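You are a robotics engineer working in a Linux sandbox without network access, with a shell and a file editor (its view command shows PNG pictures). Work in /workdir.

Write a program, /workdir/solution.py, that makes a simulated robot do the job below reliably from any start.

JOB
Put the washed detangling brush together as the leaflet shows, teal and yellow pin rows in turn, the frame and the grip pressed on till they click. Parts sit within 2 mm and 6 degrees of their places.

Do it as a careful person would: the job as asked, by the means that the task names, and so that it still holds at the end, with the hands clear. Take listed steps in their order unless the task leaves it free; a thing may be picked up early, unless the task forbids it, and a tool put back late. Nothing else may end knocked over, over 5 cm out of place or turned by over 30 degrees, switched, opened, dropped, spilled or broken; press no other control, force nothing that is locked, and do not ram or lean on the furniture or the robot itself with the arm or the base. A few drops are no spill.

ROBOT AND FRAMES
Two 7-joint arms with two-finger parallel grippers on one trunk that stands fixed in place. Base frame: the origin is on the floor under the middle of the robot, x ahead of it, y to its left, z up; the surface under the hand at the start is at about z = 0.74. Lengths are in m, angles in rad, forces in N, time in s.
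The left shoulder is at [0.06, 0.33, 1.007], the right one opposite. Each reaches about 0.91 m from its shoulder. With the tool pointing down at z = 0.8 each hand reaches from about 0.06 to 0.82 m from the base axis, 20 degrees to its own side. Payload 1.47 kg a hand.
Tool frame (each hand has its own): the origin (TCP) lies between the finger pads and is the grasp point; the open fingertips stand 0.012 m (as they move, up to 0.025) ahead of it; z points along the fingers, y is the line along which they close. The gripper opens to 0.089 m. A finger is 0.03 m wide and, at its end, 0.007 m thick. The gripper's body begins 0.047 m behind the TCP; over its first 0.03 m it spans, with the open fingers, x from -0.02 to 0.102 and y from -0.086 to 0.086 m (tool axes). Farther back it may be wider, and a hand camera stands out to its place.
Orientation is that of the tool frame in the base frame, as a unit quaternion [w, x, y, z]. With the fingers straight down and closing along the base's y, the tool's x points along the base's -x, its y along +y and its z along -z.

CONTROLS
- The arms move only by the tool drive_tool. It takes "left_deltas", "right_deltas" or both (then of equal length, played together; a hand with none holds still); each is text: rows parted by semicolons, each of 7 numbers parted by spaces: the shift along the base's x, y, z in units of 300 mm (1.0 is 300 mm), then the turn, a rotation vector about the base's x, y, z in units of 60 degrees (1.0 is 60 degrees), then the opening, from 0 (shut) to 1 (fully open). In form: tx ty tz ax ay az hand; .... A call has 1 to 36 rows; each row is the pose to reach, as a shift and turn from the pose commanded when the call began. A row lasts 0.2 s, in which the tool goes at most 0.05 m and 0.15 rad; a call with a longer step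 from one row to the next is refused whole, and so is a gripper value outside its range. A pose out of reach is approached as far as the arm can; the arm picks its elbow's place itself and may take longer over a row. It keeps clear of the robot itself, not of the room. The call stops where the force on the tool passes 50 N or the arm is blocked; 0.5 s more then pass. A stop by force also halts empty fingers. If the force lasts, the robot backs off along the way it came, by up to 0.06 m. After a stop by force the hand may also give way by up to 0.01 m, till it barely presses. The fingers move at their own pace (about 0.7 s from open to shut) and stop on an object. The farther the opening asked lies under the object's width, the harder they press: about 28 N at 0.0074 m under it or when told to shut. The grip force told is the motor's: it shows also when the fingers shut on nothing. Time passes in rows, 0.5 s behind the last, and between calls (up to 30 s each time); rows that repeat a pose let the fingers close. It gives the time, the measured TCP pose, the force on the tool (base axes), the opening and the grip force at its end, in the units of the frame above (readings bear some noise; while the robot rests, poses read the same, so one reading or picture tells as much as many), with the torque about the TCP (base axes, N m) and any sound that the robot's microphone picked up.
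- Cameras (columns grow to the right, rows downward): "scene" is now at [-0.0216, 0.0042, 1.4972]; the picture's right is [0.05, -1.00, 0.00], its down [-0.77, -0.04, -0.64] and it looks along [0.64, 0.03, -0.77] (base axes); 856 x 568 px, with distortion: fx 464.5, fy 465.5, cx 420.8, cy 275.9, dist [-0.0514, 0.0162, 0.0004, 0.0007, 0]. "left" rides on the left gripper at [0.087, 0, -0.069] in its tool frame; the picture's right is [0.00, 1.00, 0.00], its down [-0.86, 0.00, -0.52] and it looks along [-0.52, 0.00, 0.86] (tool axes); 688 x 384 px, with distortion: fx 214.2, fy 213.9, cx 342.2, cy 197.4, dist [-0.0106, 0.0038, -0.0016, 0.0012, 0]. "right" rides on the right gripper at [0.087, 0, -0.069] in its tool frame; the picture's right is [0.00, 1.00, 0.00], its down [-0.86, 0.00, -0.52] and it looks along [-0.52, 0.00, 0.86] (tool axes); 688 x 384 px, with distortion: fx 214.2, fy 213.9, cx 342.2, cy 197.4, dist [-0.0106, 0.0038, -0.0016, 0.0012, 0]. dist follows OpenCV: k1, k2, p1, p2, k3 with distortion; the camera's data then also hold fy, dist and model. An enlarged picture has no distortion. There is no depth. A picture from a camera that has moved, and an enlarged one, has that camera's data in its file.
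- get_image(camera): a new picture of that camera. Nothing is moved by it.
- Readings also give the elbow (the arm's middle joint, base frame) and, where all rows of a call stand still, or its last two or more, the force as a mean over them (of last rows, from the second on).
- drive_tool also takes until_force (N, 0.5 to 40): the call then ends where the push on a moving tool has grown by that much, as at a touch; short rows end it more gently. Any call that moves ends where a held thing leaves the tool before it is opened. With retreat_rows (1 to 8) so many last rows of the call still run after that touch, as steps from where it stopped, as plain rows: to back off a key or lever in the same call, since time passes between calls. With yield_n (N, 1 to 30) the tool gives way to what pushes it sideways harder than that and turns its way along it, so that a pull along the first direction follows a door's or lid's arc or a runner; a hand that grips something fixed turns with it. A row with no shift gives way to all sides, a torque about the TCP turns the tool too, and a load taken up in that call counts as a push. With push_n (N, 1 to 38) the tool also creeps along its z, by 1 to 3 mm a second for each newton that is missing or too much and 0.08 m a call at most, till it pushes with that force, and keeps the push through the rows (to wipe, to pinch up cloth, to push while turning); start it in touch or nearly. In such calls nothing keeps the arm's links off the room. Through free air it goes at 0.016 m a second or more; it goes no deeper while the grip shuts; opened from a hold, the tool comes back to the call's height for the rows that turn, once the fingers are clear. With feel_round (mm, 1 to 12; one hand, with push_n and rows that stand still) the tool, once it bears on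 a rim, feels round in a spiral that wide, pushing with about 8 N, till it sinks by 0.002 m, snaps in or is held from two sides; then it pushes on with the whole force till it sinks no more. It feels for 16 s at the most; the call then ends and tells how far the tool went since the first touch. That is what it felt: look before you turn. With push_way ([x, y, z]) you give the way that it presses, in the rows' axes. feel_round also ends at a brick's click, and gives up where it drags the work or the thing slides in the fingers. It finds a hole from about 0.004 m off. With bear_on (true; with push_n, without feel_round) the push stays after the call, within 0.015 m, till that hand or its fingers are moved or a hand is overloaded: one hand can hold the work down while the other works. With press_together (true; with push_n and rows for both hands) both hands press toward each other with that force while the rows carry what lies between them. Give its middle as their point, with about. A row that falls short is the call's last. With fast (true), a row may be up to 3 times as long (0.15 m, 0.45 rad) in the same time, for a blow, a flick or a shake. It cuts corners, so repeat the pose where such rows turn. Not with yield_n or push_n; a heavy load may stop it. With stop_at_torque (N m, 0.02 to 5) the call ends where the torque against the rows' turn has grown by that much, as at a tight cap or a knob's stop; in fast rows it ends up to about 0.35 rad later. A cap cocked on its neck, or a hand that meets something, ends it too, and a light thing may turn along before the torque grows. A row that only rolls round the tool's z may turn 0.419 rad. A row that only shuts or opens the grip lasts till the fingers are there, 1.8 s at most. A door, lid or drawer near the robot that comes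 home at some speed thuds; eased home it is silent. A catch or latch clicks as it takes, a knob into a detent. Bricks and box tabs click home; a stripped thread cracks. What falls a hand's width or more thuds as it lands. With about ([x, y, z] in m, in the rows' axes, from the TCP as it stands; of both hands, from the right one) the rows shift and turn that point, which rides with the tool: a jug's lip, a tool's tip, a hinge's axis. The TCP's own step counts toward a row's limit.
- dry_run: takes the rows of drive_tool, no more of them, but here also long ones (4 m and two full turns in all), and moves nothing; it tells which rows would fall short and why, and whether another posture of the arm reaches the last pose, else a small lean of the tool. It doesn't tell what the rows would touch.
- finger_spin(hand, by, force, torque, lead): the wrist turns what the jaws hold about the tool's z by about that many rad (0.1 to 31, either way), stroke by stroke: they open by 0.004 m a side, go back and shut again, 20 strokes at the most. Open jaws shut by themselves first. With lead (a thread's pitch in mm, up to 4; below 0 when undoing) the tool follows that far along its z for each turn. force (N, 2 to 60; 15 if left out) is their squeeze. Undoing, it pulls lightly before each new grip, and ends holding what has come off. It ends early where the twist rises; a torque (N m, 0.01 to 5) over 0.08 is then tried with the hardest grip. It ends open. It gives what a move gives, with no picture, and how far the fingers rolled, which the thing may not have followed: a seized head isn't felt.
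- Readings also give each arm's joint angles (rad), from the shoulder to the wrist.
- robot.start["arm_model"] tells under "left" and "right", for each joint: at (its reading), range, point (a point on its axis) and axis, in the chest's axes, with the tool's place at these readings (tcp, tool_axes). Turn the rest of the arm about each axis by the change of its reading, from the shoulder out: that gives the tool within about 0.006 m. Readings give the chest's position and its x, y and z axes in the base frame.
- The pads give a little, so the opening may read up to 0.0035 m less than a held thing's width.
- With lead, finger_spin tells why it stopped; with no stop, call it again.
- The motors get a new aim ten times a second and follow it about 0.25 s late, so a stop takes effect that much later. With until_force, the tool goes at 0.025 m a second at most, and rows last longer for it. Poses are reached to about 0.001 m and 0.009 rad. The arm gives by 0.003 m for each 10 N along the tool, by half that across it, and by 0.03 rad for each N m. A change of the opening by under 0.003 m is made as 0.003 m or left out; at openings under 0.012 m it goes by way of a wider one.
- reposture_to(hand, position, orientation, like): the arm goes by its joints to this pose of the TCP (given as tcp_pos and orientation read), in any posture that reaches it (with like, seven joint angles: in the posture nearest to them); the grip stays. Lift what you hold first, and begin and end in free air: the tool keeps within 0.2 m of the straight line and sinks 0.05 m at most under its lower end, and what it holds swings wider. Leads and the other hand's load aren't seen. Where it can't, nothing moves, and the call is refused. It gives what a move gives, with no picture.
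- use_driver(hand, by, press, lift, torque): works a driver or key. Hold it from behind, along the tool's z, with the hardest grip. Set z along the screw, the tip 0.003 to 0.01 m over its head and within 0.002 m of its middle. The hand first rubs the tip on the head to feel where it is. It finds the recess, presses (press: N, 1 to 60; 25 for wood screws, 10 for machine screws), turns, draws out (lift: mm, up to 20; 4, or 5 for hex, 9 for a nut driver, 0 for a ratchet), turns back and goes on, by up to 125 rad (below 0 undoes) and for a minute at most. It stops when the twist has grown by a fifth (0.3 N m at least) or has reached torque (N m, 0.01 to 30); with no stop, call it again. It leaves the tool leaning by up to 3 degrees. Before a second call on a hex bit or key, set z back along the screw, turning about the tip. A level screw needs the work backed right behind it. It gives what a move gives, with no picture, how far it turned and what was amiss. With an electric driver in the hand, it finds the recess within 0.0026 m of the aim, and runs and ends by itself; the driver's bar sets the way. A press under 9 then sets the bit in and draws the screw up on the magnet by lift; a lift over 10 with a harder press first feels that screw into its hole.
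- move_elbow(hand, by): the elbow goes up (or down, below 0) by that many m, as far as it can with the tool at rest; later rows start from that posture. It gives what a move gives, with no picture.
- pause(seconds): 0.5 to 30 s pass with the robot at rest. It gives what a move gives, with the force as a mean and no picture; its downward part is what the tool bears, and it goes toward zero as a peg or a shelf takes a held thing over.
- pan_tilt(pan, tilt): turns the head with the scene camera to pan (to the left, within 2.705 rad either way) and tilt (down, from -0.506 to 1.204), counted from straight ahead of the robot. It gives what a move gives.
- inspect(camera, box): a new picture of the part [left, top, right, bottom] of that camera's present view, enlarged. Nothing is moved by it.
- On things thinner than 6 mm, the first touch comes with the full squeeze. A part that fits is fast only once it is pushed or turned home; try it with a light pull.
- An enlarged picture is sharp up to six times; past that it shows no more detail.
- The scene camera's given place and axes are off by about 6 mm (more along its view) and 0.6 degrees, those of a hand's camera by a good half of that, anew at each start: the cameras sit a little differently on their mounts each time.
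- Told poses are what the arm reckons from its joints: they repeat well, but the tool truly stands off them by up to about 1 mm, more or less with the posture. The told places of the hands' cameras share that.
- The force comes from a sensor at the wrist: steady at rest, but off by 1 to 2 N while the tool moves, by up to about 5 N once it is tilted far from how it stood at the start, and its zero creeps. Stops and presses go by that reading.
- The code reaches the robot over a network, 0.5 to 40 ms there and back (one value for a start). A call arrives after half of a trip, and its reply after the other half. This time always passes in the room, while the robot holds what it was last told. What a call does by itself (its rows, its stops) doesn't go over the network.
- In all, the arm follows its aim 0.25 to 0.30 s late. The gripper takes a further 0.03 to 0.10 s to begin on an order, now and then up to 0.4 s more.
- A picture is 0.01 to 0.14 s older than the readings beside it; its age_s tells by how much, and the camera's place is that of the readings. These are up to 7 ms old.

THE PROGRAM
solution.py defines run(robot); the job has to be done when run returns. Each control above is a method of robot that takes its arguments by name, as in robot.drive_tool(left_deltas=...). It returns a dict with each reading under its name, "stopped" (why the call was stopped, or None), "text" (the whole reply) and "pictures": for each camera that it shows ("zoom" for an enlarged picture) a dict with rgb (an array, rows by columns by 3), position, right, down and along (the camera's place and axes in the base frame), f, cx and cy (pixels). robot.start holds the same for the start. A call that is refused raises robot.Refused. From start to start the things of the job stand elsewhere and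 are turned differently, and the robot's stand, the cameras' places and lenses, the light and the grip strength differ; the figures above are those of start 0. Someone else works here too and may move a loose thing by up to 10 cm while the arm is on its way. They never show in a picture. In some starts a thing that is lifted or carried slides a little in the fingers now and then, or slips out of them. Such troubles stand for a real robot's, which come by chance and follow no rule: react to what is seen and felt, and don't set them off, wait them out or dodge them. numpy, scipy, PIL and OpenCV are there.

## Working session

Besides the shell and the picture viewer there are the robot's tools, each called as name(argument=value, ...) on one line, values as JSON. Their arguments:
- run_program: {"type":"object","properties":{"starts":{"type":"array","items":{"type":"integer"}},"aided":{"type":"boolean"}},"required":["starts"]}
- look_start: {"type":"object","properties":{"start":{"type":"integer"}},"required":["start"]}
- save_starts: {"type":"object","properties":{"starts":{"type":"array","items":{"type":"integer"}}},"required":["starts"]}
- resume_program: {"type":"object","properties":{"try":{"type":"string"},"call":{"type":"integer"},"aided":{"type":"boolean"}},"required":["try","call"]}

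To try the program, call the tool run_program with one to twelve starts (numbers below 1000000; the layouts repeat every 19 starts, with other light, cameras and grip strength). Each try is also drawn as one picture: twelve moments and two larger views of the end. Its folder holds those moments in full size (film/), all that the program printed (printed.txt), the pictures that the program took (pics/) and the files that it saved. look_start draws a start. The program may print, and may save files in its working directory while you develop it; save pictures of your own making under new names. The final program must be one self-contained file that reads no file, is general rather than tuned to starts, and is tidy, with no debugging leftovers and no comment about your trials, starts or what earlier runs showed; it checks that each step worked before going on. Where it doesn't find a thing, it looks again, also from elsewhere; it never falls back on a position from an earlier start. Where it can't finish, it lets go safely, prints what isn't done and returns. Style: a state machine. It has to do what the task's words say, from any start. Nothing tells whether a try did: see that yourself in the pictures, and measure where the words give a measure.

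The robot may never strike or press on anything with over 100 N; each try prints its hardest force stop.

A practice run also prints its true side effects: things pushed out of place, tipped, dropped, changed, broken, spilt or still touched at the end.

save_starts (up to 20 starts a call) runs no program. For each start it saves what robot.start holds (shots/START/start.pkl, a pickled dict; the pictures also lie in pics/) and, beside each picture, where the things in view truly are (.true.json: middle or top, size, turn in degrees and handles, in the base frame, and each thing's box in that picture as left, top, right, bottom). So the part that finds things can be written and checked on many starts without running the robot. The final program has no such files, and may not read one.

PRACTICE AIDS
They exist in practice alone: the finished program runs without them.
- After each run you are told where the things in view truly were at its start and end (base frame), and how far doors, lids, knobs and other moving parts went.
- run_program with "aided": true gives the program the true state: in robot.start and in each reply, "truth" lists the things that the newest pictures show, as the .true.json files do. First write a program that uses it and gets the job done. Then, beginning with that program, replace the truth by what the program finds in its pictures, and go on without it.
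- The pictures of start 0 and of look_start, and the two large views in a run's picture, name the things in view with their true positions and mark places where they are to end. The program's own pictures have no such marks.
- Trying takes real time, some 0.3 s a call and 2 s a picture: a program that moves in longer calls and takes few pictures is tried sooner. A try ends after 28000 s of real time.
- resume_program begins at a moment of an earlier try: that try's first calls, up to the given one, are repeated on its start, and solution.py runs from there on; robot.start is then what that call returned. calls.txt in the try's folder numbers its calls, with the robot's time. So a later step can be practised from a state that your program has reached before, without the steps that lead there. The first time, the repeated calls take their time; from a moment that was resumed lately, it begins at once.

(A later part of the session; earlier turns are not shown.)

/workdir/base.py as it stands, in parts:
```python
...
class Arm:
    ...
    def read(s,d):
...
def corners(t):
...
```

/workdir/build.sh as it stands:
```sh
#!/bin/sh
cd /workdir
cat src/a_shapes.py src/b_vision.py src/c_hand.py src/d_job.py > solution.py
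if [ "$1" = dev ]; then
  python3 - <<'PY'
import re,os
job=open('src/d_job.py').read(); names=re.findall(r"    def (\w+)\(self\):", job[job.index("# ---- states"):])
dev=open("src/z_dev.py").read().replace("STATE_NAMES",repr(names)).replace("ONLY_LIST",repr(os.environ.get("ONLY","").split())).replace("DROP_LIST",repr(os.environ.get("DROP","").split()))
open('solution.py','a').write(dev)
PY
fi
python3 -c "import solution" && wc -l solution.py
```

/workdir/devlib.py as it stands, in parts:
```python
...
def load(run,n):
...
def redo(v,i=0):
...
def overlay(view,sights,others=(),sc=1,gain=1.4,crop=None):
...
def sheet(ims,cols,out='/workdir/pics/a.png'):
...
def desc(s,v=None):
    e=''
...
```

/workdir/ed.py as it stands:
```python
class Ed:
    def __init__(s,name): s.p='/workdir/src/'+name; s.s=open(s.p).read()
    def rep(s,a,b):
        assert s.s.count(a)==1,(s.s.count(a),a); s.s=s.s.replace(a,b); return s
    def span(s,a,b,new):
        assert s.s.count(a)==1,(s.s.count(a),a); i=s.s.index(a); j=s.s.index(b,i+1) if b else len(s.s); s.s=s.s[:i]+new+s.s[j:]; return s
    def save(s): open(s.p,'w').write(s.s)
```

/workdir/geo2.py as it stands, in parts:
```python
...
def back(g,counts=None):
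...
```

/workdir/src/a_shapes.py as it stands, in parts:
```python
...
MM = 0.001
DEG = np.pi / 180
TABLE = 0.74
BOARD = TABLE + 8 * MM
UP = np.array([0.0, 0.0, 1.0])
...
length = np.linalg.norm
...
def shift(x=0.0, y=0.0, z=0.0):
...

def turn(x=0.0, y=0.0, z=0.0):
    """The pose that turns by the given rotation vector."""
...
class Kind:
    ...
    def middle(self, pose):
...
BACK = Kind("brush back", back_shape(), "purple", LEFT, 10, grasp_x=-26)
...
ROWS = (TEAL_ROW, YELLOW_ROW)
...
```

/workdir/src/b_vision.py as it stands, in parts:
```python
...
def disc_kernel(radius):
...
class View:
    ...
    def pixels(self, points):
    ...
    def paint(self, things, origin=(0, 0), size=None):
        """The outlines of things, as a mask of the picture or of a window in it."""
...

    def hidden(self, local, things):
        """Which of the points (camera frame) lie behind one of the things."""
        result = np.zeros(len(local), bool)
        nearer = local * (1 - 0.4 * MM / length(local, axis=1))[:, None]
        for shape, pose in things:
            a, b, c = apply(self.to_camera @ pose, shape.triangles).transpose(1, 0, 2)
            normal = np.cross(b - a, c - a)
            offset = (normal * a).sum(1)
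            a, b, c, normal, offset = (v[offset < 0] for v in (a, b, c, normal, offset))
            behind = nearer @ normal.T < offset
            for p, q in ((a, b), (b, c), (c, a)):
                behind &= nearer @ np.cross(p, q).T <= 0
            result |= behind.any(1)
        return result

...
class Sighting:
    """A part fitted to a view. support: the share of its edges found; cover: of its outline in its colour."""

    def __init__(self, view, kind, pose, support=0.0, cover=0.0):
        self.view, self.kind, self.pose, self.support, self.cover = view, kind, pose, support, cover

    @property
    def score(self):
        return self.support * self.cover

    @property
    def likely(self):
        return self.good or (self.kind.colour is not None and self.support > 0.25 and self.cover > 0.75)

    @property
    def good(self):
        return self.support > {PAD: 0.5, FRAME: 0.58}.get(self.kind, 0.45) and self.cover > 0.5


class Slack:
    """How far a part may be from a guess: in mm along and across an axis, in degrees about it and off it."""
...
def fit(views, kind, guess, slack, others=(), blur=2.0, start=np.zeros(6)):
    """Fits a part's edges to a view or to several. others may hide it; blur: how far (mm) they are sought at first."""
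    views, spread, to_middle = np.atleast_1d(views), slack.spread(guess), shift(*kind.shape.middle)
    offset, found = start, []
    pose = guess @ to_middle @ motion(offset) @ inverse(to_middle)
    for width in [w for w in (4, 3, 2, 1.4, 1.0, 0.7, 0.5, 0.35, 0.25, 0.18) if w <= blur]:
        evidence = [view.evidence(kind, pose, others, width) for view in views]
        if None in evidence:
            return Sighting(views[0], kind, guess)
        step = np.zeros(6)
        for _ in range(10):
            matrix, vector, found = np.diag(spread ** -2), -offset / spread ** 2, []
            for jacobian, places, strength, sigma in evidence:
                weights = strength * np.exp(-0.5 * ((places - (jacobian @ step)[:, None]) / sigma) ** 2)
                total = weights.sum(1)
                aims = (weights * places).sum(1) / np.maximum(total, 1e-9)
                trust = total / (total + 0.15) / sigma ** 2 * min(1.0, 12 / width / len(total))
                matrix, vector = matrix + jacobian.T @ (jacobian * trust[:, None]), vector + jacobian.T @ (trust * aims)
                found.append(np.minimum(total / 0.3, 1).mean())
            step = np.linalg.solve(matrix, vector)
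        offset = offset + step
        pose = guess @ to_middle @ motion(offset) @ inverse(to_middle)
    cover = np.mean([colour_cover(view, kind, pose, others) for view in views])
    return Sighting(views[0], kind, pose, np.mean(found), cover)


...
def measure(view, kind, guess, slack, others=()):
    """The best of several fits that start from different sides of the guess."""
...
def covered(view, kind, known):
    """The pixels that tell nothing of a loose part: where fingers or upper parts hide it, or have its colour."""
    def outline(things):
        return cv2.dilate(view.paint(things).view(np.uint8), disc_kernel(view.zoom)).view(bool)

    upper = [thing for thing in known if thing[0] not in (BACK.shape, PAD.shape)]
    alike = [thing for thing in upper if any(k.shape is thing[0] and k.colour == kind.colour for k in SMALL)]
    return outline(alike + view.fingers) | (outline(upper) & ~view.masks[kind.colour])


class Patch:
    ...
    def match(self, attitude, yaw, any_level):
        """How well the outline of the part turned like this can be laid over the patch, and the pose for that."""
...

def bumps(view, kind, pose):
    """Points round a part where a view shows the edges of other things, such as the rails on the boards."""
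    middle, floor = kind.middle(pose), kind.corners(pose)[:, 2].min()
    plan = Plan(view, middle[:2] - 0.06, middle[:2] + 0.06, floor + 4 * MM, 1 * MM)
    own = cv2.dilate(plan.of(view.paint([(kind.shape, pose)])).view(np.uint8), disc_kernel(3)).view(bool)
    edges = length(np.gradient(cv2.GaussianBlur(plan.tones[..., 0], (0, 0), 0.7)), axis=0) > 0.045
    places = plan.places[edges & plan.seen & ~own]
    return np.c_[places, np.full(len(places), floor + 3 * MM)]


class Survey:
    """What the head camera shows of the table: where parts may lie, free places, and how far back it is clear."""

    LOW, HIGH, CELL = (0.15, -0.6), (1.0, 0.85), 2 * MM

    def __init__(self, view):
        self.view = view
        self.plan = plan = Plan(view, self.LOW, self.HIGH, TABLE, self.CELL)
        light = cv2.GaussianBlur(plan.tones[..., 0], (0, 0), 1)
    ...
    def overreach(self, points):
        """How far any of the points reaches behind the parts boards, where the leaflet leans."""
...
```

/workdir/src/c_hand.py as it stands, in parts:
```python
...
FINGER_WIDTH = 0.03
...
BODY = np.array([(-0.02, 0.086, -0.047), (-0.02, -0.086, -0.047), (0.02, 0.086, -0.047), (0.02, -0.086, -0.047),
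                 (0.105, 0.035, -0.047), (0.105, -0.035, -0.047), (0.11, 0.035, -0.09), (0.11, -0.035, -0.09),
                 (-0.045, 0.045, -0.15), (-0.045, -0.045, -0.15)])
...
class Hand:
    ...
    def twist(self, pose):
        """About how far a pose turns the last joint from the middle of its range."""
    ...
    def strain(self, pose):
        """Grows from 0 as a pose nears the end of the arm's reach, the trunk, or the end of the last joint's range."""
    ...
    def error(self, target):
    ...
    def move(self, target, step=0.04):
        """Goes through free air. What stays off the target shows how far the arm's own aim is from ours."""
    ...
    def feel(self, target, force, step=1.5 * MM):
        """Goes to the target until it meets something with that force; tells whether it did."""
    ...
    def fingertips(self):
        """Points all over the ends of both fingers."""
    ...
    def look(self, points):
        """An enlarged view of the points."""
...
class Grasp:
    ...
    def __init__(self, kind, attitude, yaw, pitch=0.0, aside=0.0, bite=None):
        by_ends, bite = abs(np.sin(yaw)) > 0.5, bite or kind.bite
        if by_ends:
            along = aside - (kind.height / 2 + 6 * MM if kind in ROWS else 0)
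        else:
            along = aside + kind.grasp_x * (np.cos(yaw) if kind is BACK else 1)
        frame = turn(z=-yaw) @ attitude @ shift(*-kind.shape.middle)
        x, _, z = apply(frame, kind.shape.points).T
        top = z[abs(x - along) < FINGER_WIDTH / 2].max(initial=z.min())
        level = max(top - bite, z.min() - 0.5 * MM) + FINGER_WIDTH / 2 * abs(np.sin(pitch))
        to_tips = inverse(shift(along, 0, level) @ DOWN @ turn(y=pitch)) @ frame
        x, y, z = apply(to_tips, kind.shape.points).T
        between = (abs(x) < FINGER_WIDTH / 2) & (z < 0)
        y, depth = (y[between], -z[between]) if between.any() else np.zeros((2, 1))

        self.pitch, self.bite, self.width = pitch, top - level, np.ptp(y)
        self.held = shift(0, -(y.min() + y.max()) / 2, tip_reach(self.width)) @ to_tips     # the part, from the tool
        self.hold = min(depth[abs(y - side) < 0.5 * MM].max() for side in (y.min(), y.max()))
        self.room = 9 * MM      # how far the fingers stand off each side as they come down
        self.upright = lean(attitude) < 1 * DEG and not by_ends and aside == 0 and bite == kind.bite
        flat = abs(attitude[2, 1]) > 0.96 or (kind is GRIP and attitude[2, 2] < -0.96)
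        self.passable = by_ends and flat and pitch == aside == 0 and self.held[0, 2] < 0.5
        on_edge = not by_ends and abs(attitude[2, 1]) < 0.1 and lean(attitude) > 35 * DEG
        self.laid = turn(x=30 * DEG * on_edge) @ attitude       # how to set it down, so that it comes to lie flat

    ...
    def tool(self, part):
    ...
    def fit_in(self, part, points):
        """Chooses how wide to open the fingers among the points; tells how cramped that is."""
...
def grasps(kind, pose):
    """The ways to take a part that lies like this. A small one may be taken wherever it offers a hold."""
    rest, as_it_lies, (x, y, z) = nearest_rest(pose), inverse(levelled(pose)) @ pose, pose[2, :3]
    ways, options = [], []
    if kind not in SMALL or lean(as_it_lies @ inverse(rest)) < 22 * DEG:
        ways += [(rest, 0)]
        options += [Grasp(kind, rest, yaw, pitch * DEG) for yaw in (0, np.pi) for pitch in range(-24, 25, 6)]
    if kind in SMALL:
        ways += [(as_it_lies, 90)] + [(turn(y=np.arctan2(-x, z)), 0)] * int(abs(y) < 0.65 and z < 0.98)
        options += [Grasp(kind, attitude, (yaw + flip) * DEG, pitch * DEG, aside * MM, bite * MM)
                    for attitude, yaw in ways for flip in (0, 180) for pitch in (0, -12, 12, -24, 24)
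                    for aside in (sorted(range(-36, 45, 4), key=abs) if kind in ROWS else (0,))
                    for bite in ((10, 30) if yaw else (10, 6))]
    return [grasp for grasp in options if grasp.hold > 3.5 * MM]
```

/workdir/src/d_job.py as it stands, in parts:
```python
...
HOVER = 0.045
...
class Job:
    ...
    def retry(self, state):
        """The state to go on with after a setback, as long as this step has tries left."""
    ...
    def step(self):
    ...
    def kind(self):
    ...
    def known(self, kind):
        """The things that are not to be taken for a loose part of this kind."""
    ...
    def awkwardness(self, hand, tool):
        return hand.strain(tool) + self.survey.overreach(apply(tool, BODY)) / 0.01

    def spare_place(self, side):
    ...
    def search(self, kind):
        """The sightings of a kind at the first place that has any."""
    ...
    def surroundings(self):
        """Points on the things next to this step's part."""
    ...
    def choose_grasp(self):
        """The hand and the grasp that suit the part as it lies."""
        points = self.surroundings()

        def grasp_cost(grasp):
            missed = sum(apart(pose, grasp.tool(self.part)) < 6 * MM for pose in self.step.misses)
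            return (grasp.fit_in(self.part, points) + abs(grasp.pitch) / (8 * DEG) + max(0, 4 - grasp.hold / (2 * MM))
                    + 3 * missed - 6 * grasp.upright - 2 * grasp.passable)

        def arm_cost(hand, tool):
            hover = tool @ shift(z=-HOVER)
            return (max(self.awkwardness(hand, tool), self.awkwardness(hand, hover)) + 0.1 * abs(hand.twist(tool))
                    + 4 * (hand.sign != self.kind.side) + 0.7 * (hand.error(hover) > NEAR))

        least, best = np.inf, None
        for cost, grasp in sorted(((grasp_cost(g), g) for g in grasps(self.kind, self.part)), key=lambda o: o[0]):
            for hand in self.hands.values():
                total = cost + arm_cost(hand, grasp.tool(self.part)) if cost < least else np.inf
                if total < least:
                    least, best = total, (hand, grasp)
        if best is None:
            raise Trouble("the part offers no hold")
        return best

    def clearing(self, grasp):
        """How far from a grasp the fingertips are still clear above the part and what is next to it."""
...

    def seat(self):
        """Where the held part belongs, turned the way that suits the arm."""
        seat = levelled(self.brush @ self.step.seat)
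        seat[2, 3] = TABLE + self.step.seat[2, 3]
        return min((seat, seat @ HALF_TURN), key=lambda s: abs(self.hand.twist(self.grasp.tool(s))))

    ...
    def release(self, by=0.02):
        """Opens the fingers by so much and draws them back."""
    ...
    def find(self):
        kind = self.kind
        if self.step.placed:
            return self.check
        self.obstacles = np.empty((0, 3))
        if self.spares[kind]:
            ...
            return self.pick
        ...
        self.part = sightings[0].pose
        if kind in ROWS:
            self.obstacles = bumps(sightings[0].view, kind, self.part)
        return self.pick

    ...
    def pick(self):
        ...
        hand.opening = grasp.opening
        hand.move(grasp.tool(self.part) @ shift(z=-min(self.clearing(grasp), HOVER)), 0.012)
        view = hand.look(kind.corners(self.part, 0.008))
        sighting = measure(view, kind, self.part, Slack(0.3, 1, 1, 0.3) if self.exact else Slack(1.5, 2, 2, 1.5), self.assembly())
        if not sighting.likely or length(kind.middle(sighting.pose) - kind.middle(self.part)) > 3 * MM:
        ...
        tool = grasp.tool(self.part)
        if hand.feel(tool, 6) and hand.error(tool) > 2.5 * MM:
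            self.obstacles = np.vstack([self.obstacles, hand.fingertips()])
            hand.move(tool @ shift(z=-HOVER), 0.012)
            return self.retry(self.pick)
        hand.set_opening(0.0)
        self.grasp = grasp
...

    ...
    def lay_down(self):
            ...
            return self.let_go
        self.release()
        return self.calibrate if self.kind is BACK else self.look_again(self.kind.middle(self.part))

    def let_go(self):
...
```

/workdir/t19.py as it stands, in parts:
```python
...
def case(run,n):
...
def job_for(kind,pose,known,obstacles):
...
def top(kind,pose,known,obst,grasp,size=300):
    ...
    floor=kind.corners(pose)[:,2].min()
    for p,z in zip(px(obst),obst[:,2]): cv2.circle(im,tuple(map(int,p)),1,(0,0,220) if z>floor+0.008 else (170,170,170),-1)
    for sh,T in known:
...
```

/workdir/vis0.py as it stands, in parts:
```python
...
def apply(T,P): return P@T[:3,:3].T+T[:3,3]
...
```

```bash
cd /workdir && mkdir -p bak/026 && cp src/*.py bak/026/ && cat > e2.py <<'E'
from ed import Ed
b=Ed('b_vision.py')
b.rep('''    """A part fitted to a view. support: the share of its edges found; cover: of its outline in its colour."""

    def __init__(self, view, kind, pose, support=0.0, cover=0.0):
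        self.view, self.kind, self.pose, self.support, self.cover = view, kind, pose, support, cover''','''    """A part fitted to views. support: the share of its edges found; cover: of its outline in its colour."""

    def __init__(self, views, kind, pose, support=0.0, cover=0.0):
        self.views, self.kind, self.pose, self.support, self.cover = views, kind, pose, support, cover''')
b.rep('return Sighting(views[0], kind, guess)','return Sighting(views, kind, guess)').rep('return Sighting(views[0], kind, pose,','return Sighting(views, kind, pose,')
b.rep('''    def hidden(self, local, things):''','''    def outline(self, things):
        """The pixels of things, and those within a millimetre of them."""
        return cv2.dilate(self.paint(things).view(np.uint8), disc_kernel(self.zoom)).view(bool)

    def hidden(self, local, things):''')
b.rep('''    def outline(things):
        return cv2.dilate(view.paint(things).view(np.uint8), disc_kernel(view.zoom)).view(bool)

''','').rep('return outline(alike + view.fingers) | (outline(upper) &','return view.outline(alike + view.fingers) | (view.outline(upper) &')
b.span('def bumps(view, kind, pose):','class Survey','''def clutter(views, kind, pose, known):
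    """Points on what lies round a part: the boards and, where two views agree on them, their rails and other rows."""
    def wood(view):
        return (view.tones[..., 2] < view.grey[2] - 0.22) & (view.tones[..., 1] > 0)

    def edges(view):
        slope = length(np.gradient(cv2.GaussianBlur(view.tones[..., 0], (0, 0), 0.5 * view.zoom)), axis=0)
        return wood(view) & (slope * view.zoom > 0.05)

    def rows(view):
        return view.masks["teal"] | view.masks["yellow"]

    def shown(mask_of, heights):
        across = np.arange(-0.06, 0.06, 2 * MM)
        points = np.stack(np.meshgrid(across, across, heights), -1).reshape(len(across), -1, 3)
        points += [*kind.middle(pose)[:2], 0]
        agreed = np.ones(points.shape[:2], bool)
        for view in views:
            mask = mask_of(view) & ~view.outline([(kind.shape, pose), *known, *view.fingers])
            u = view.pixels(points).astype(np.float32)
            agreed &= cv2.remap(mask.view(np.uint8), u, None, cv2.INTER_NEAREST).view(bool)
        return points[agreed]

    board = shown(wood, BOARD) - 2.5 * MM * UP
    if len(views) == 1:
        return board
    return np.vstack([board, shown(edges, BOARD + 7 * MM), shown(rows, np.arange(TABLE + 3 * MM, BOARD + 0.031, 3 * MM))])


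''')
b.save()
c=Ed('c_hand.py')
c.rep('''        y, depth = (y[between], -z[between]) if between.any() else np.zeros((2, 1))
''','''        inside = np.minimum(FINGER_WIDTH / 2 - abs(x), -z)
        y, inside = (y[between], inside[between]) if between.any() else np.zeros((2, 1))
''').rep('''        between = (abs(x) < FINGER_WIDTH / 2) & (z < 0)
        inside = np.minimum(FINGER_WIDTH / 2 - abs(x), -z)
        y, inside = (y[between], inside[between]) if between.any() else np.zeros((2, 1))
''','''        inside = np.minimum(FINGER_WIDTH / 2 - abs(x), -z)
        y, inside = (y[inside > 0], inside[inside > 0]) if inside.max() > 0 else np.zeros((2, 1))
''')
c.rep('''        self.pitch, self.bite, self.width = pitch, top - level, np.ptp(y)''','''        self.pitch, self.aside, self.bite, self.width = pitch, aside, top - level, np.ptp(y)''')
c.rep('''        self.hold = min(depth[abs(y - side) < 0.5 * MM].max() for side in (y.min(), y.max()))
''','''        self.hold = min(inside[abs(y - side) < 0.5 * MM].max() for side in (y.min(), y.max()))    # within the pads' rims
''')
c.save()
d=Ed('d_job.py')
d.rep('''            return (grasp.fit_in(self.part, points) + abs(grasp.pitch) / (8 * DEG) + max(0, 4 - grasp.hold / (2 * MM))
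                    + 3 * missed - 6 * grasp.upright - 2 * grasp.passable)''','''            return (grasp.fit_in(self.part, points) + abs(grasp.pitch) / (8 * DEG) + abs(grasp.aside) / (12 * MM)
                    + max(0, 4 - grasp.hold / (2 * MM)) + 3 * missed - 6 * grasp.upright - 2 * grasp.passable)''')
d.rep('''        return hand.strain(tool) + self.survey.overreach(apply(tool, BODY)) / 0.01
''','''        body = apply(tool, BODY)
        return hand.strain(tool) + (self.survey.overreach(body) + max(0.0, TABLE + 0.045 - body[:, 2].min())) / 0.01
''')
d.rep('''        if kind in ROWS:
            self.obstacles = bumps(sightings[0].view, kind, self.part)
''','''        if self.exact or (self.step.tries > 0 and kind is not BACK):
            self.obstacles = clutter(sightings[0].views, kind, self.part, self.known(kind))
''')
d.rep('''        hand.move(grasp.tool(self.part) @ shift(z=-min(self.clearing(grasp), HOVER)), 0.012)
        view = hand.look(kind.corners(self.part, 0.008))
''','''        if not self.descend(grasp.tool(self.part) @ shift(z=-min(self.clearing(grasp), HOVER)), 5 * MM):
            return self.retry(self.pick)
        view = hand.look(kind.corners(self.part, 0.008))
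''')
d.rep('''        if hand.feel(tool, 6) and hand.error(tool) > 2.5 * MM:
            self.obstacles = np.vstack([self.obstacles, hand.fingertips()])
            hand.move(tool @ shift(z=-HOVER), 0.012)
            return self.retry(self.pick)
''','''        if not self.descend(tool, 1.5 * MM):
            return self.retry(self.pick)
''')
d.rep('''    def seat(self):''','''    def descend(self, tool, step):
        """Brings the open fingers down. Where they meet something, it notes that and draws them back."""
        hand = self.hand
        if not hand.feel(tool, 6, step) or hand.error(tool) < 2.5 * MM:
            return True
        self.obstacles = np.vstack([self.obstacles, hand.fingertips()])
        hand.move(hand.aim @ shift(z=-0.035), 0.012)
        return False

    def seat(self):''')
d.rep('''        self.release()
        return self.calibrate''','''        self.release()
        self.step.misses = []
        return self.calibrate''')
d.save()
E
python3 e2.py && ./build.sh && grep -h "examine" runs/026_start29/log.txt | awk '{print $1}' | tr -d v | tr '\n' ' '; echo; grep -h "examine" runs/026_start37/log.txt | awk '{print $1}' | tr -d v | tr '\n' ' '; python3 t19.py 026_start34:78,83,87,99 026_start32:39,70 026_start29:228,232,237,241 021_start13:44,48,72,88,154,158 021_start18:33,82,161,173
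```

```text
1695 solution.py
126 137 149 154 160 165 172 176 189 194 198 202 206 210 214 228 232 237 241 245 249 253 257 261 265 
34 47 51 61 66 70 80 85 97 101 107 109 112 114 124 126 129 133 139 143 155 159 165 169 choose 0.1s
```

View /workdir/pics/a.png

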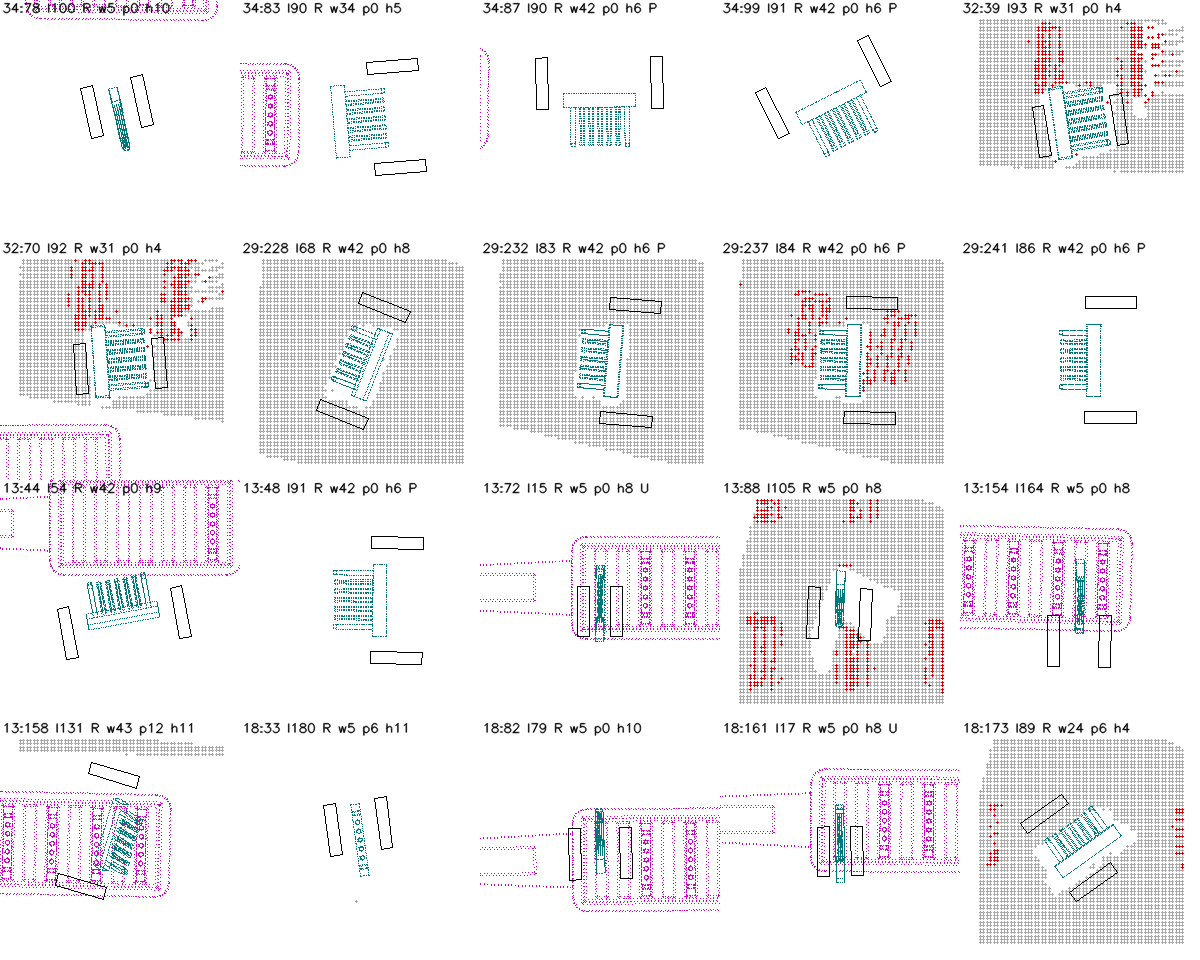

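```bash
cd /workdir && cat > e2.py <<'E'
from ed import Ed
c=Ed('c_hand.py')
c.rep('''        if by_ends:
            along = aside - (kind.height / 2 + 6 * MM if kind in ROWS else 0)
        else:
            along = aside + kind.grasp_x * (np.cos(yaw) if kind is BACK else 1)
        frame = turn(z=-yaw) @ attitude @ shift(*-kind.shape.middle)
''','''        frame = turn(z=-yaw) @ attitude @ shift(*-kind.shape.middle)
        if by_ends:
            along = aside - (frame[0, 2] * (kind.height / 2 + 6 * MM) if kind in ROWS else 0)
        else:
            along = aside + kind.grasp_x * (np.cos(yaw) if kind is BACK else 1)
''')
c.save()
E
python3 e2.py; python3 - <<'E'
from t19 import *
ims=[]
for run,n in (('026_start29',228),('026_start29',232),('021_start18',173)):
    u,v,kind,pose,known=case(run,n)
    for w in (u,v):
        slope = length(np.gradient(cv2.GaussianBlur(w.tones[..., 0], (0, 0), 0.5 * w.zoom)), axis=0)
        wood=(w.tones[..., 2] < w.grey[2] - 0.22) & (w.tones[..., 1] > 0)
        im=w.raw[...,::-1].copy(); im[wood&(slope*w.zoom>0.05)]=(0,0,255); ims.append(cv2.resize(im,(400,int(im.shape[0]*400/im.shape[1]))))
    if n==173:
        j=job_for(kind,pose,known,clutter([u,v],kind,pose,known)); P=j.surroundings()
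        for g in grasps(kind,pose):
            if g.passable: print('%.1f'%g.fit_in(pose,P),g.room,'%.1f'%(g.hold*1e3),[(round(j.awkwardness(h,g.tool(pose)),1),round(h.twist(g.tool(pose)),1)) for h in j.hands.values()])
sheet([ims[i] for i in (0,2,4,1,3,5)],3)
E
```

```text
2.0 0.009000000000000001 5.6 [(np.float64(0.5), np.float64(-2.0)), (np.float64(4.4), np.float64(-3.0))]
2.0 0.009000000000000001 5.6 [(np.float64(0.5), np.float64(-2.0)), (np.float64(4.4), np.float64(-3.0))]
```

View /workdir/pics/a.png

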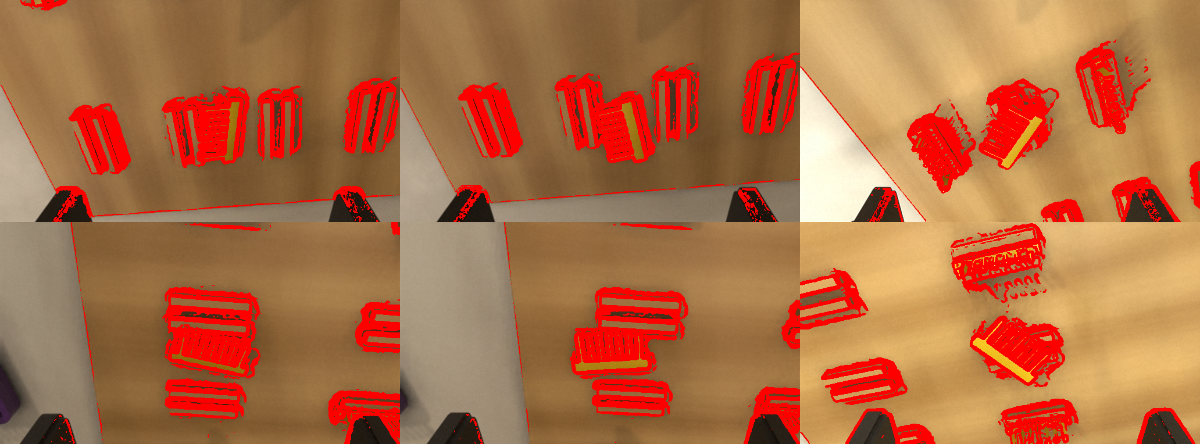

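```bash
cd /workdir && cat > e2.py <<'E'
from ed import Ed
d=Ed('d_job.py')
d.rep('''        def arm_cost(hand, tool):
            hover = tool @ shift(z=-HOVER)
''','''        def arm_cost(hand, grasp):
            tool = grasp.tool(self.part)
            hover = tool @ shift(z=-HOVER)
''').rep('+ 4 * (hand.sign != self.kind.side) + 0.7','+ (1.5 + 2.5 * grasp.upright) * (hand.sign != self.kind.side) + 0.7').rep('arm_cost(hand, grasp.tool(self.part)) if','arm_cost(hand, grasp) if')
d.save()
E
python3 e2.py; sed -i 's/z>floor+0.008/z>BOARD/' t19.py; python3 - <<'E'
import re
for r in ('026_start29','026_start37'):
    L=open('/workdir/runs/%s/log.txt'%r).read().split('\n'); cur=None; seq=[]
    for l in L:
        m=re.match(r'\s*(\d+) c(\d+) (\w+) \[(.*)\] try',l)
        if m:
            if m[4]!=cur:
                if cur and 'row' in cur: print(r[-2:],cur[:1],cur[-1],'L%d'%l0,' '.join(seq)[:420])
                cur=m[4]; seq=[]; l0=L.index(l)+1
            if m[3] not in ('CARRY','PRESS','NEXT_STEP','RECOVER','FIND'): seq.append({'PICK':'p','LET_GO':'LG','LAY_DOWN':'lay','HAND_OVER':'HO','ALIGN':'al','INSERT':'in','CHECK':'ck','WITHDRAW':'WD'}.get(m[3],m[3]))
        elif 'DROP' in l: seq.append('*')
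        elif 'left the tool' in l: seq.append('SLIP')
        elif '!!' in l and 'purpose' not in l and 'left the' not in l: seq.append('!'+l.split()[1][:4])
        elif ' examine ' in l:
            e=re.search(r' l(\d+)\.',l); seq.append('ex%s'%(e[1] if e else '-'))
        elif 'grasp ' in l: seq.append(re.search(r' w\d+',l)[0].strip())
E
```

```text
29 t 1 L205 p w5 w5 * LG ex0 p w5 al in ck
29 t 3 L243 p w5 w5 * LG ex0 p w5 al in ck
29 t 5 L282 p w5 w5 * LG ex85 p w30 LG ex89 p w34 p w31 LG ex85 p w31 SLIP LG ex88 p w34 p w34 p w30 LG ex90 p w31 lay ex89 p w42 HO al in ck
29 t 7 L381 ex0 p w5 * LG ex90 p w34 lay ex90 p w34 LG ex74 p w2 ex90 p w34 lay ex90 p w34 lay ex89 p w42 HO al in ck
37 t 1 L53 p w5 w5 * LG ex13 p w5 al in ck
37 t 3 L91 p w5 w5 * LG ex90 p w42 lay ex89 p w42 HO al in ck
37 t 5 L146 ex1 p w5 * LG ex89 p w34 lay ex89 p w42 HO al in ck
37 t 7 L195 ex0 p w5 * LG ex0 p w5 al in ck
37 y 2 L232 p w5 w5 * LG ex104 p w43 lay ex86 p w42 HO al SLIP SLIP LG ex- ex- ex- ex1 p w5 al in ck
37 y 4 L305 ex- ex- ex138 p w5 lay ex86 p w42 HO * LG ex89 p w8 lay ex87 p w42 HO al in ck
```

```bash
cd /workdir && cat > seq.py <<'E'
import re,sys,glob
# seq.py NNN [all] : one line per step that needed more than the plain sequence
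for d in sorted(glob.glob('/workdir/runs/%s_start*'%sys.argv[1]),key=lambda d:int(d.split('start')[-1])):
    L=open(d+'/log.txt').read().split('\n'); cur=None; seq=[]; t=0; out=[]
    def flush():
        s=' '.join(seq)
        if cur and any(k in s for k in ('LG','WD','!','ex','SLIP','NUDGE','FIND_B','p p','BAD')) or cur and s.count('p ')>1+('grip' in cur): out.append('  %s%s L%d %s'%(cur[:2],cur[-1] if 'row' in cur else '',l0,s[:330]))
    for i,l in enumerate(L):
        m=re.match(r'\s*(\d+) c(\d+) (\w+) \[(.*)\] try',l)
        if m:
            t=m[1]
            if m[4]!=cur: flush(); cur=m[4]; seq=[]; l0=i+1
            if m[3] not in ('CARRY','PRESS','NEXT_STEP','RECOVER','FIND'): seq.append({'PICK':'p','LET_GO':'LG','LAY_DOWN':'lay','HAND_OVER':'HO','ALIGN':'al','INSERT':'in','CHECK':'ck','WITHDRAW':'WD','CALIBRATE':'cal'}.get(m[3],m[3]))
        elif 'DROP' in l: seq.append('*')
        elif '>>' in l and 'left the tool' in l: seq.append('SLIP')
        elif '>>' in l and 'passed its limit' in l and 'snap' not in l: seq.append('!50N')
        elif '!!' in l and 'purpose' not in l and 'left the' not in l and 'passed its' not in l: seq.append('!'+'_'.join(l.split()[1:5])[:22])
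        elif ' examine ' in l:
            e=re.search(r' l(\d+)\.',l); seq.append('ex%s'%(e[1] if e else '-'))
        elif 'grasp ' in l:
            w=re.search(r' w\d+',l)[0].strip()
            if seq[-1]!=w: seq.append(w)
    flush()
    j=[l for l in L if l.startswith('JUDGE')]; e=[l for l in L if l.startswith('END')]; el=[l for l in L if l.startswith('ELBOW')]
    print('==',d.split('/')[-1],'t',t,'snaps',sum('heard: snap' in l for l in L),(e or ['NO END'])[0][:50],(j or [''])[0][:90] if len(sys.argv)>2 else '',(el or [''])[0][:13]); print('\n'.join(out))
E
cat > e2.py <<'E'
from ed import Ed
c=Ed('c_hand.py')
c.rep('if grasp.hold > 3.5 * MM]','if grasp.hold > 3.5 * MM and grasp.width > 4 * MM]'); c.save()
E
python3 e2.py; DROP="row" ONLY="back pad row" ./build.sh dev
```

```text
1860 solution.py
```

run_program(starts=[32,34,39,41], aided=true)

```text
start 32: the program ran to its end; ended at 1721 s after 1004 calls; force stops 0; side effects: none; picture: runs/027_start32/film.png
truly, at the start (base frame, m): brush back middle [0.562, 0.256, 0.748], turned 9.0 degrees; slotted pad middle [0.481, 0.443, 0.753], turned -63.0 degrees; long pin row middle [0.497, 0.016, 0.763], turned -92.0 degrees; short pin row middle [0.597, 0.013, 0.76], turned -92.0 degrees; long pin row middle [0.495, -0.039, 0.763], turned -92.0 degrees; short pin row middle [0.595, -0.042, 0.76], turned -92.0 degrees; long pin row middle [0.494, -0.094, 0.763], turned -92.0 degrees; short pin row middle [0.594, -0.097, 0.76], turned -92.0 degrees; long pin row middle [0.492, -0.149, 0.763], turned -92.0 degrees; grey frame middle [0.61, 0.496, 0.759], turned -94.0 degrees; handle grip middle [0.688, 0.458, 0.755], turned -162.0 degrees; parts board middle [0.584, -0.076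, 0.747], turned -92.0 degrees; parts board middle [0.602, 0.527, 0.747], turned -94.0 degrees
truly, at the end (base frame, m): brush back middle [0.365, 0.056, 0.748], turned 89.0 degrees; slotted pad middle [0.364, 0.002, 0.753], turned -91.0 degrees; long pin row middle [0.351, -0.166, 0.742], turned -90.0 degrees; short pin row middle [0.364, 0.003, 0.763], turned 89.0 degrees; long pin row middle [0.364, -0.01, 0.766], turned -91.0 degrees; short pin row middle [0.363, -0.023, 0.763], turned 89.0 degrees; long pin row middle [0.364, 0.016, 0.766], turned 89.0 degrees; short pin row middle [0.594, -0.098, 0.76], turned -92.0 degrees; long pin row middle [0.363, -0.036, 0.766], turned -91.0 degrees; grey frame middle [0.61, 0.496, 0.759], turned -94.0 degrees; handle grip middle [0.688, 0.458, 0.755], turned -162.0 degrees; parts board middle [0.602, 0.527, 0.747], turned -94.0 degrees
Not done: teal pin row in slot 7; yellow pin row in slot 6

start 34: the program ran to its end; ended at 1301 s after 798 calls; force stops 0; side effects: none; picture: runs/027_start34/film.png
truly, at the start (base frame, m): brush back middle [0.654, 0.232, 0.748], turned 120.0 degrees; slotted pad middle [0.393, 0.447, 0.745], turned -93.0 degrees; long pin row middle [0.551, 0.052, 0.763], turned -98.0 degrees; short pin row middle [0.65, 0.038, 0.76], turned -98.0 degrees; long pin row middle [0.543, -0.003, 0.763], turned -98.0 degrees; short pin row middle [0.642, -0.017, 0.76], turned -98.0 degrees; long pin row middle [0.536, -0.057, 0.763], turned -98.0 degrees; short pin row middle [0.635, -0.071, 0.76], turned -98.0 degrees; long pin row middle [0.528, -0.112, 0.763], turned -98.0 degrees; grey frame middle [0.661, 0.541, 0.759], turned -80.0 degrees; handle grip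 middle [0.766, 0.619, 0.755], turned -3.0 degrees; parts board middle [0.628, -0.05, 0.747], turned -98.0 degrees; parts board middle [0.646, 0.569, 0.747], turned -80.0 degrees
truly, at the end (base frame, m): brush back middle [0.381, 0.064, 0.748], turned 90.0 degrees; slotted pad middle [0.381, 0.01, 0.753], turned 90.0 degrees; long pin row middle [0.382, 0.049, 0.766], turned 90.0 degrees; short pin row middle [0.382, 0.036, 0.763], turned -90.0 degrees; long pin row middle [0.382, 0.023, 0.766], turned -90.0 degrees; short pin row middle [0.382, 0.01, 0.763], turned -90.0 degrees; long pin row middle [0.382, -0.003, 0.766], turned -90.0 degrees; short pin row middle [0.382, -0.016, 0.763], turned 90.0 degrees; long pin row middle [0.382, -0.029, 0.766], turned 90.0 degrees; grey frame middle [0.661, 0.541, 0.759], turned -80.0 degrees; handle grip middle [0.766, 0.619, 0.755], turned -3.0 degrees; parts board middle [0.646, 0.569, 0.747], turned -80.0 degrees

start 39: the program ran to its end; ended at 949 s after 724 calls; force stops 0; side effects: none; picture: runs/027_start39/film.png
truly, at the start (base frame, m): brush back middle [0.595, 0.171, 0.748], turned 164.0 degrees; slotted pad middle [0.402, 0.268, 0.75], turned -95.0 degrees; long pin row middle [0.494, -0.114, 0.763], turned -93.0 degrees; short pin row middle [0.594, -0.12, 0.76], turned -93.0 degrees; long pin row middle [0.491, -0.169, 0.763], turned -93.0 degrees; short pin row middle [0.591, -0.175, 0.76], turned -93.0 degrees; long pin row middle [0.488, -0.224, 0.763], turned -93.0 degrees; short pin row middle [0.588, -0.23, 0.76], turned -93.0 degrees; long pin row middle [0.485, -0.279, 0.763], turned -93.0 degrees; grey frame middle [0.587, 0.376, 0.759], turned -89.0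 degrees; handle grip middle [0.714, 0.379, 0.755], turned 31.0 degrees; parts board middle [0.579, -0.209, 0.747], turned -93.0 degrees; parts board middle [0.576, 0.406, 0.747], turned -89.0 degrees; leaflet middle [0.878, 0.098, 0.873], turned -91.0 degrees
truly, at the end (base frame, m): brush back middle [0.381, 0.059, 0.748], turned 90.0 degrees; slotted pad middle [0.402, 0.268, 0.75], turned -95.0 degrees; long pin row middle [0.494, -0.114, 0.763], turned -93.0 degrees; short pin row middle [0.594, -0.12, 0.76], turned -93.0 degrees; long pin row middle [0.491, -0.169, 0.763], turned -93.0 degrees; short pin row middle [0.591, -0.175, 0.76], turned -93.0 degrees; long pin row middle [0.488, -0.224, 0.763], turned -93.0 degrees; short pin row middle [0.588, -0.23, 0.76], turned -93.0 degrees; long pin row middle [0.485, -0.279, 0.763], turned -93.0 degrees; grey frame middle [0.587, 0.376, 0.759], turned -89.0 degrees; handle grip middle [0.714, 0.379, 0.755], turned 31.0 degrees; parts board middle [0.576, 0.406, 0.747], turned -89.0 degrees; parts board middle [0.579, -0.209, 0.747], turned -93.0 degrees
Not done: brush back laid out; pad in the back; teal pin row in slot 1; teal pin row in slot 3; teal pin row in slot 5; teal pin row in slot 7; yellow pin row in slot 2; yellow pin row in slot 4; yellow pin row in slot 6

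start 41: the program ran to its end; ended at 1184 s after 731 calls; force stops 0; side effects: none; picture: runs/027_start41/film.png
truly, at the start (base frame, m): brush back middle [0.646, 0.066, 0.748], turned -62.0 degrees; slotted pad middle [0.512, 0.388, 0.753], turned 45.0 degrees; long pin row middle [0.57, -0.119, 0.763], turned -88.0 degrees; short pin row middle [0.669, -0.116, 0.76], turned -88.0 degrees; long pin row middle [0.571, -0.174, 0.763], turned -88.0 degrees; short pin row middle [0.671, -0.171, 0.76], turned -88.0 degrees; long pin row middle [0.573, -0.229, 0.763], turned -88.0 degrees; short pin row middle [0.673, -0.226, 0.76], turned -88.0 degrees; long pin row middle [0.575, -0.284, 0.763], turned -88.0 degrees; grey frame middle [0.652, 0.315, 0.759], turned -88.0 degrees; handle grip middle [0.727, 0.347, 0.755], turned -33.0 degrees; parts board middle [0.641, 0.345, 0.747], turned -88.0 degrees; parts board middle [0.662, -0.206, 0.747], turned -88.0 degrees
truly, at the end (base frame, m): brush back middle [0.384, 0.05, 0.748], turned 90.0 degrees; slotted pad middle [0.385, -0.003, 0.753], turned -90.0 degrees; long pin row middle [0.385, -0.042, 0.767], turned -89.0 degrees; short pin row middle [0.67, -0.116, 0.76], turned -88.0 degrees; long pin row middle [0.197, -0.038, 0.048], turned 91.0 degrees; short pin row middle [0.671, -0.171, 0.76], turned -88.0 degrees; long pin row middle [0.385, -0.016, 0.767], turned -90.0 degrees; short pin row middle [0.673, -0.226, 0.76], turned -88.0 degrees; long pin row middle [0.385, 0.01, 0.767], turned -90.0 degrees; grey frame middle [0.652, 0.315, 0.759], turned -88.0 degrees; handle grip middle [0.729, 0.349, 0.755], turned -34.0 degrees; parts board middle [0.641, 0.345, 0.747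], turned -88.0 degrees; parts board middle [0.662, -0.206, 0.747], turned -88.0 degrees
Not done: teal pin row in slot 7; yellow pin row in slot 2; yellow pin row in slot 4; yellow pin row in slot 6
```

```bash
cd /workdir; python3 seq.py 027 | cut -c1-230; sed -n 10,34p runs/027_start39/log.txt | sed 's/  */ /g' | cut -c1-130
```

```text
== 027_start32 t 1706 snaps 0 END todo ['teal pin row in slot 7', 'yellow pin ro  ELBOW (-0.432
  br L1 p w60 p w60 lay SLIP LG p w60 lay cal
  te1 L74 p w5 * LG ex88 p w40 p w40 p w40 p w41 p w41 p w33 p w33 p w41 p w41 p w41 p w34 p w31 ex89 p w31 lay ex89 p w42 HO al in ck
  te3 L190 ex3 p w5 * LG ex0 p w5 al in ck
  te5 L227 p w5 * LG ex57 p w5 ex77 p w37 ex58 p w5 LG ex61 p w5 LG ex61 p w5 LG ex78 p w36 ex77 p w37 ex62 p w5 LG ex66 p w5 LG ex63 p w5 LG ex78 p w30 ex90 p w31 lay ex90 p w42 HO al in ck
  te7 L367 p w42 ex90 p w42 HO * LG ex90 p w42 HO al in ck
  ye2 L421 p w5 * LG ex93 p w24 lay ex86 p w42 HO al in ck
  ye4 L481 ex0 p w5 SLIP LG ex0 p w5 * LG ex32 p w35 lay ex29 p w42 lay ex70 p w42 lay ex84 p w42 HO SLIP LG ex88 p w42 HO al in ck
  te5 L583 ex12 p w5 al in ck
  te7 L616 ex88 p w42 !time_cap
== 027_start34 t 1296 snaps 0 END todo []  ELBOW (-0.551
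  pa L29 p w48 SLIP LG p w48 al in ck
  te1 L68 p w5 * LG ex0 p w5 al in ck
  te3 L108 p w5 * LG ex1 p w5 al in ck
  te5 L148 p w5 * LG ex0 p w5 SLIP LG ex0 p w5 al in ck
  te7 L200 p w5 * LG ex91 p w31 lay ex88 p w42 HO SLIP LG ex0 p w5 al in ck
  ye2 L265 p w5 * LG ex52 p w35 p w35 p w35 p w34 p w34 LG ex73 p w24 lay ex73 p w42 lay ex72 p w42 lay ex74 p w42 HO al in ck
  te1 L374 ex89 p w42 HO al in ck
  ye4 L407 ex0 p w5 * LG ex1 p
  ye6 L424 ex3 p w5 * LG ex104 p w5 lay ex88 p w42 HO SLIP LG ex88 p w42 HO al in ck
== 027_start39 t 920 snaps 0 END todo ['brush back laid out', 'pad in the back'  ELBOW (-0.431
  br L1 p w60 lay cal p w60 lay cal p w60 lay cal p w60 lay cal p w60 lay cal p w60 lay cal p w60 lay cal p w60 lay cal p w60 lay cal p w60 lay cal p w60 lay cal p w60 lay cal p w60 lay cal p w60 lay cal p w60 lay cal p w60 lay ca
== 027_start41 t 1178 snaps 0 END todo ['teal pin row in slot 7', 'yellow pin ro  ELBOW (-0.537
  te1 L56 p w5 * LG ex100 p w5 lay ex89 p w42 HO al in ck
  te3 L111 p w5 * LG ex3 p w5 al in ck
  te5 L153 p w5 * LG ex89 p w31 lay ex82 p w42 p w42 p w31 p w31 p w34 lay ex89 p w42 HO al in ck
  te7 L237 ex89 p w5 LG ex148 p w5 !OutOfReach_the_left_ha ex92 p w5 !OutOfReach_the_left_ha ex145 p w5 !OutOfReach_the_left_ha ex146 p w5 !OutOfReach_the_left_ha ex92 p w5 LG ex124 p w5 LG ex143 p w5 !OutOfReach_the_left_ha !OutO
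 29 c20 CARRY [brush back laid out] try 0 left gap 60.0
 29 c20 LAY_DOWN [brush back laid out] try 0 left gap 60.0
 feel left 4N -> True short [ 0.8 -0.4 9.3] gap 60.0
 40 c26 CALIBRATE [brush back laid out] try 0 left gap 80.6
 v6 detect brush back [377.7 54.8 751.7] y89.3 l0.7 s0.74 c1.00 err [-5.3 -4.2 3.7] tilt 0
 v7 measure brush back [377.5 54.4 753. ] y89.2 l0.8 s0.78 c1.00 err [-5.5 -4.6 5. ] tilt 0
 v8 measure brush back [387.6 52.2 751.8] y89.2 l0.6 s0.77 c1.00 err [ 4.6 -6.8 3.8] tilt 0
 v9 measure brush back [387.6 51.9 751.4] y89.1 l0.5 s0.85 c1.00 err [ 4.6 -7.1 3.4] tilt 0
 v10 measure brush back [389.8 56.4 751.6] y89.4 l0.1 s0.69 c0.96 err [ 6.8 -2.6 3.6] tilt 0
 v11 measure brush back [389.5 62.2 752.1] y89.4 l0.5 s0.81 c1.00 err [6.5 3.2 4.1] tilt 0
 calib left [0. 0. 0.] [0.0, 0.0, 0.0] None res 5.00
 61 c45 FIND [brush back laid out] try 1 left gap 88.9
 v13 detect brush back [387.8 52. 752.1] y89.2 l0.8 s0.68 c1.00 err [ 4.8 -7. 4.1] tilt 0
 66 c49 PICK [brush back laid out] try 1 left gap 88.9
 grasp left upright w60 room 9.0 pitch 0 held [27.7 0. 25.8] awk 0.0 way 0 hold 10.0
 v14 detect brush back [382.5 51.4 752.4] y89.3 l0.7 s0.73 c1.00 err [-0.5 -7.6 4.4] tilt 0
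 grasp left upright w60 room 9.0 pitch 0 held [27.7 0. 25.8] awk 0.0 way 0 hold 10.0
 feel left 6N -> False short [-0.1 -0.1 -0.3] gap 77.9
 v15 measure brush back [382.2 51.7 752. ] y89.1 l0.6 s0.75 c1.00 err [-0.8 -7.3 4. ] tilt 0
 feel left 6N -> False short [ 0.3 -0. 0.3] gap 77.9
 79 c57 CARRY [brush back laid out] try 1 left gap 60.0
 79 c57 LAY_DOWN [brush back laid out] try 1 left gap 60.0
 feel left 4N -> True short [ 0.3 -0.5 10.1] gap 60.0
 86 c61 CALIBRATE [brush back laid out] try 1 left gap 80.6
 v16 detect brush back [377.1 54.8 751.6] y89.6 l0.7 s0.72 c1.00 err [-4.9 -4.2 3.6] tilt 0
```

```bash
cd /workdir && grep -B3 "calib " runs/027_start39/log.txt | sed 's/  */ /g; s/measure brush back//' | cut -c1-100 | sed -n 6,20p; python3 - <<'E'
from devlib import *
ims=[]
for n in (9,10,11):
    v=load('/workdir/runs/027_start39/ov/%03d.pkl'%n,n); r,o=redo(v); ims.append(cv2.resize(overlay(v,r),None,fx=0.6,fy=0.6))
    if n==11:
        for d in (-6,-3): s=measure(v,BACK,r[0].pose@shift(d*MM),Slack(1,1,1,1)); print(desc(s,v))
sheet(ims,3)
E
grep -h "calib " runs/0[12]*/log.txt | grep -v "\[0. 0. 0.\]" | awk '{print $NF}' | sort -n | awk '{a[NR]=$1} END{print NR,a[int(NR/2)],a[int(NR*.9)],a[NR-2],a[NR-1],a[NR]}'
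```

```text
 v19  [387.1 51.6 751.3] y89.4 l0.5 s0.86 c1.00 err [ 5.1 -7.4 3.3] tilt 0
 v20  [389.6 56.9 751.6] y89.6 l0.2 s0.69 c0.96 err [ 7.6 -2.1 3.6] tilt 0
 v21  [388.9 62.1 751.9] y89.7 l0.5 s0.80 c1.00 err [6.9 3.1 3.9] tilt 0
 calib left [0. 0. 0.] [0.0, 0.0, 0.0] None res 4.33
--
 v29  [386.8 51.8 751.4] y89.5 l0.5 s0.86 c1.00 err [ 4.8 -6.2 3.4] tilt 0
 v30  [389.1 56.3 751.4] y89.8 l0.3 s0.69 c0.96 err [ 7.1 -1.7 3.4] tilt 0
 v31  [388.8 61.8 752.1] y89.8 l0.5 s0.81 c1.00 err [6.8 3.8 4.1] tilt 0
 calib left [0. 0. 0.] [0.0, 0.0, 0.0] None res 5.20
--
 v39  [387.5 51.5 751.3] y89.7 l0.5 s0.84 c1.00 err [ 4.5 -6.5 3.3] tilt 0
 v40  [389.6 56.1 751.1] y90.1 l0.2 s0.69 c0.96 err [ 6.6 -1.9 3.1] tilt 0
 v41  [389.4 62.5 752.1] y90.1 l0.5 s0.82 c1.00 err [6.4 4.5 4.1] tilt 0
 calib left [0. 0. 0.] [0.0, 0.0, 0.0] None res 5.34
--
brush back [389.6  55.7 752.2] y89.0 l0.6 s0.68 c0.96 err [ 6.6 -3.3  4.2]
brush back [389.4  60.9 751.9] y89.2 l0.3 s0.72 c1.00 err [6.4 1.9 3.9]
93 0.36 0.57 0.77 0.80 0.92
```

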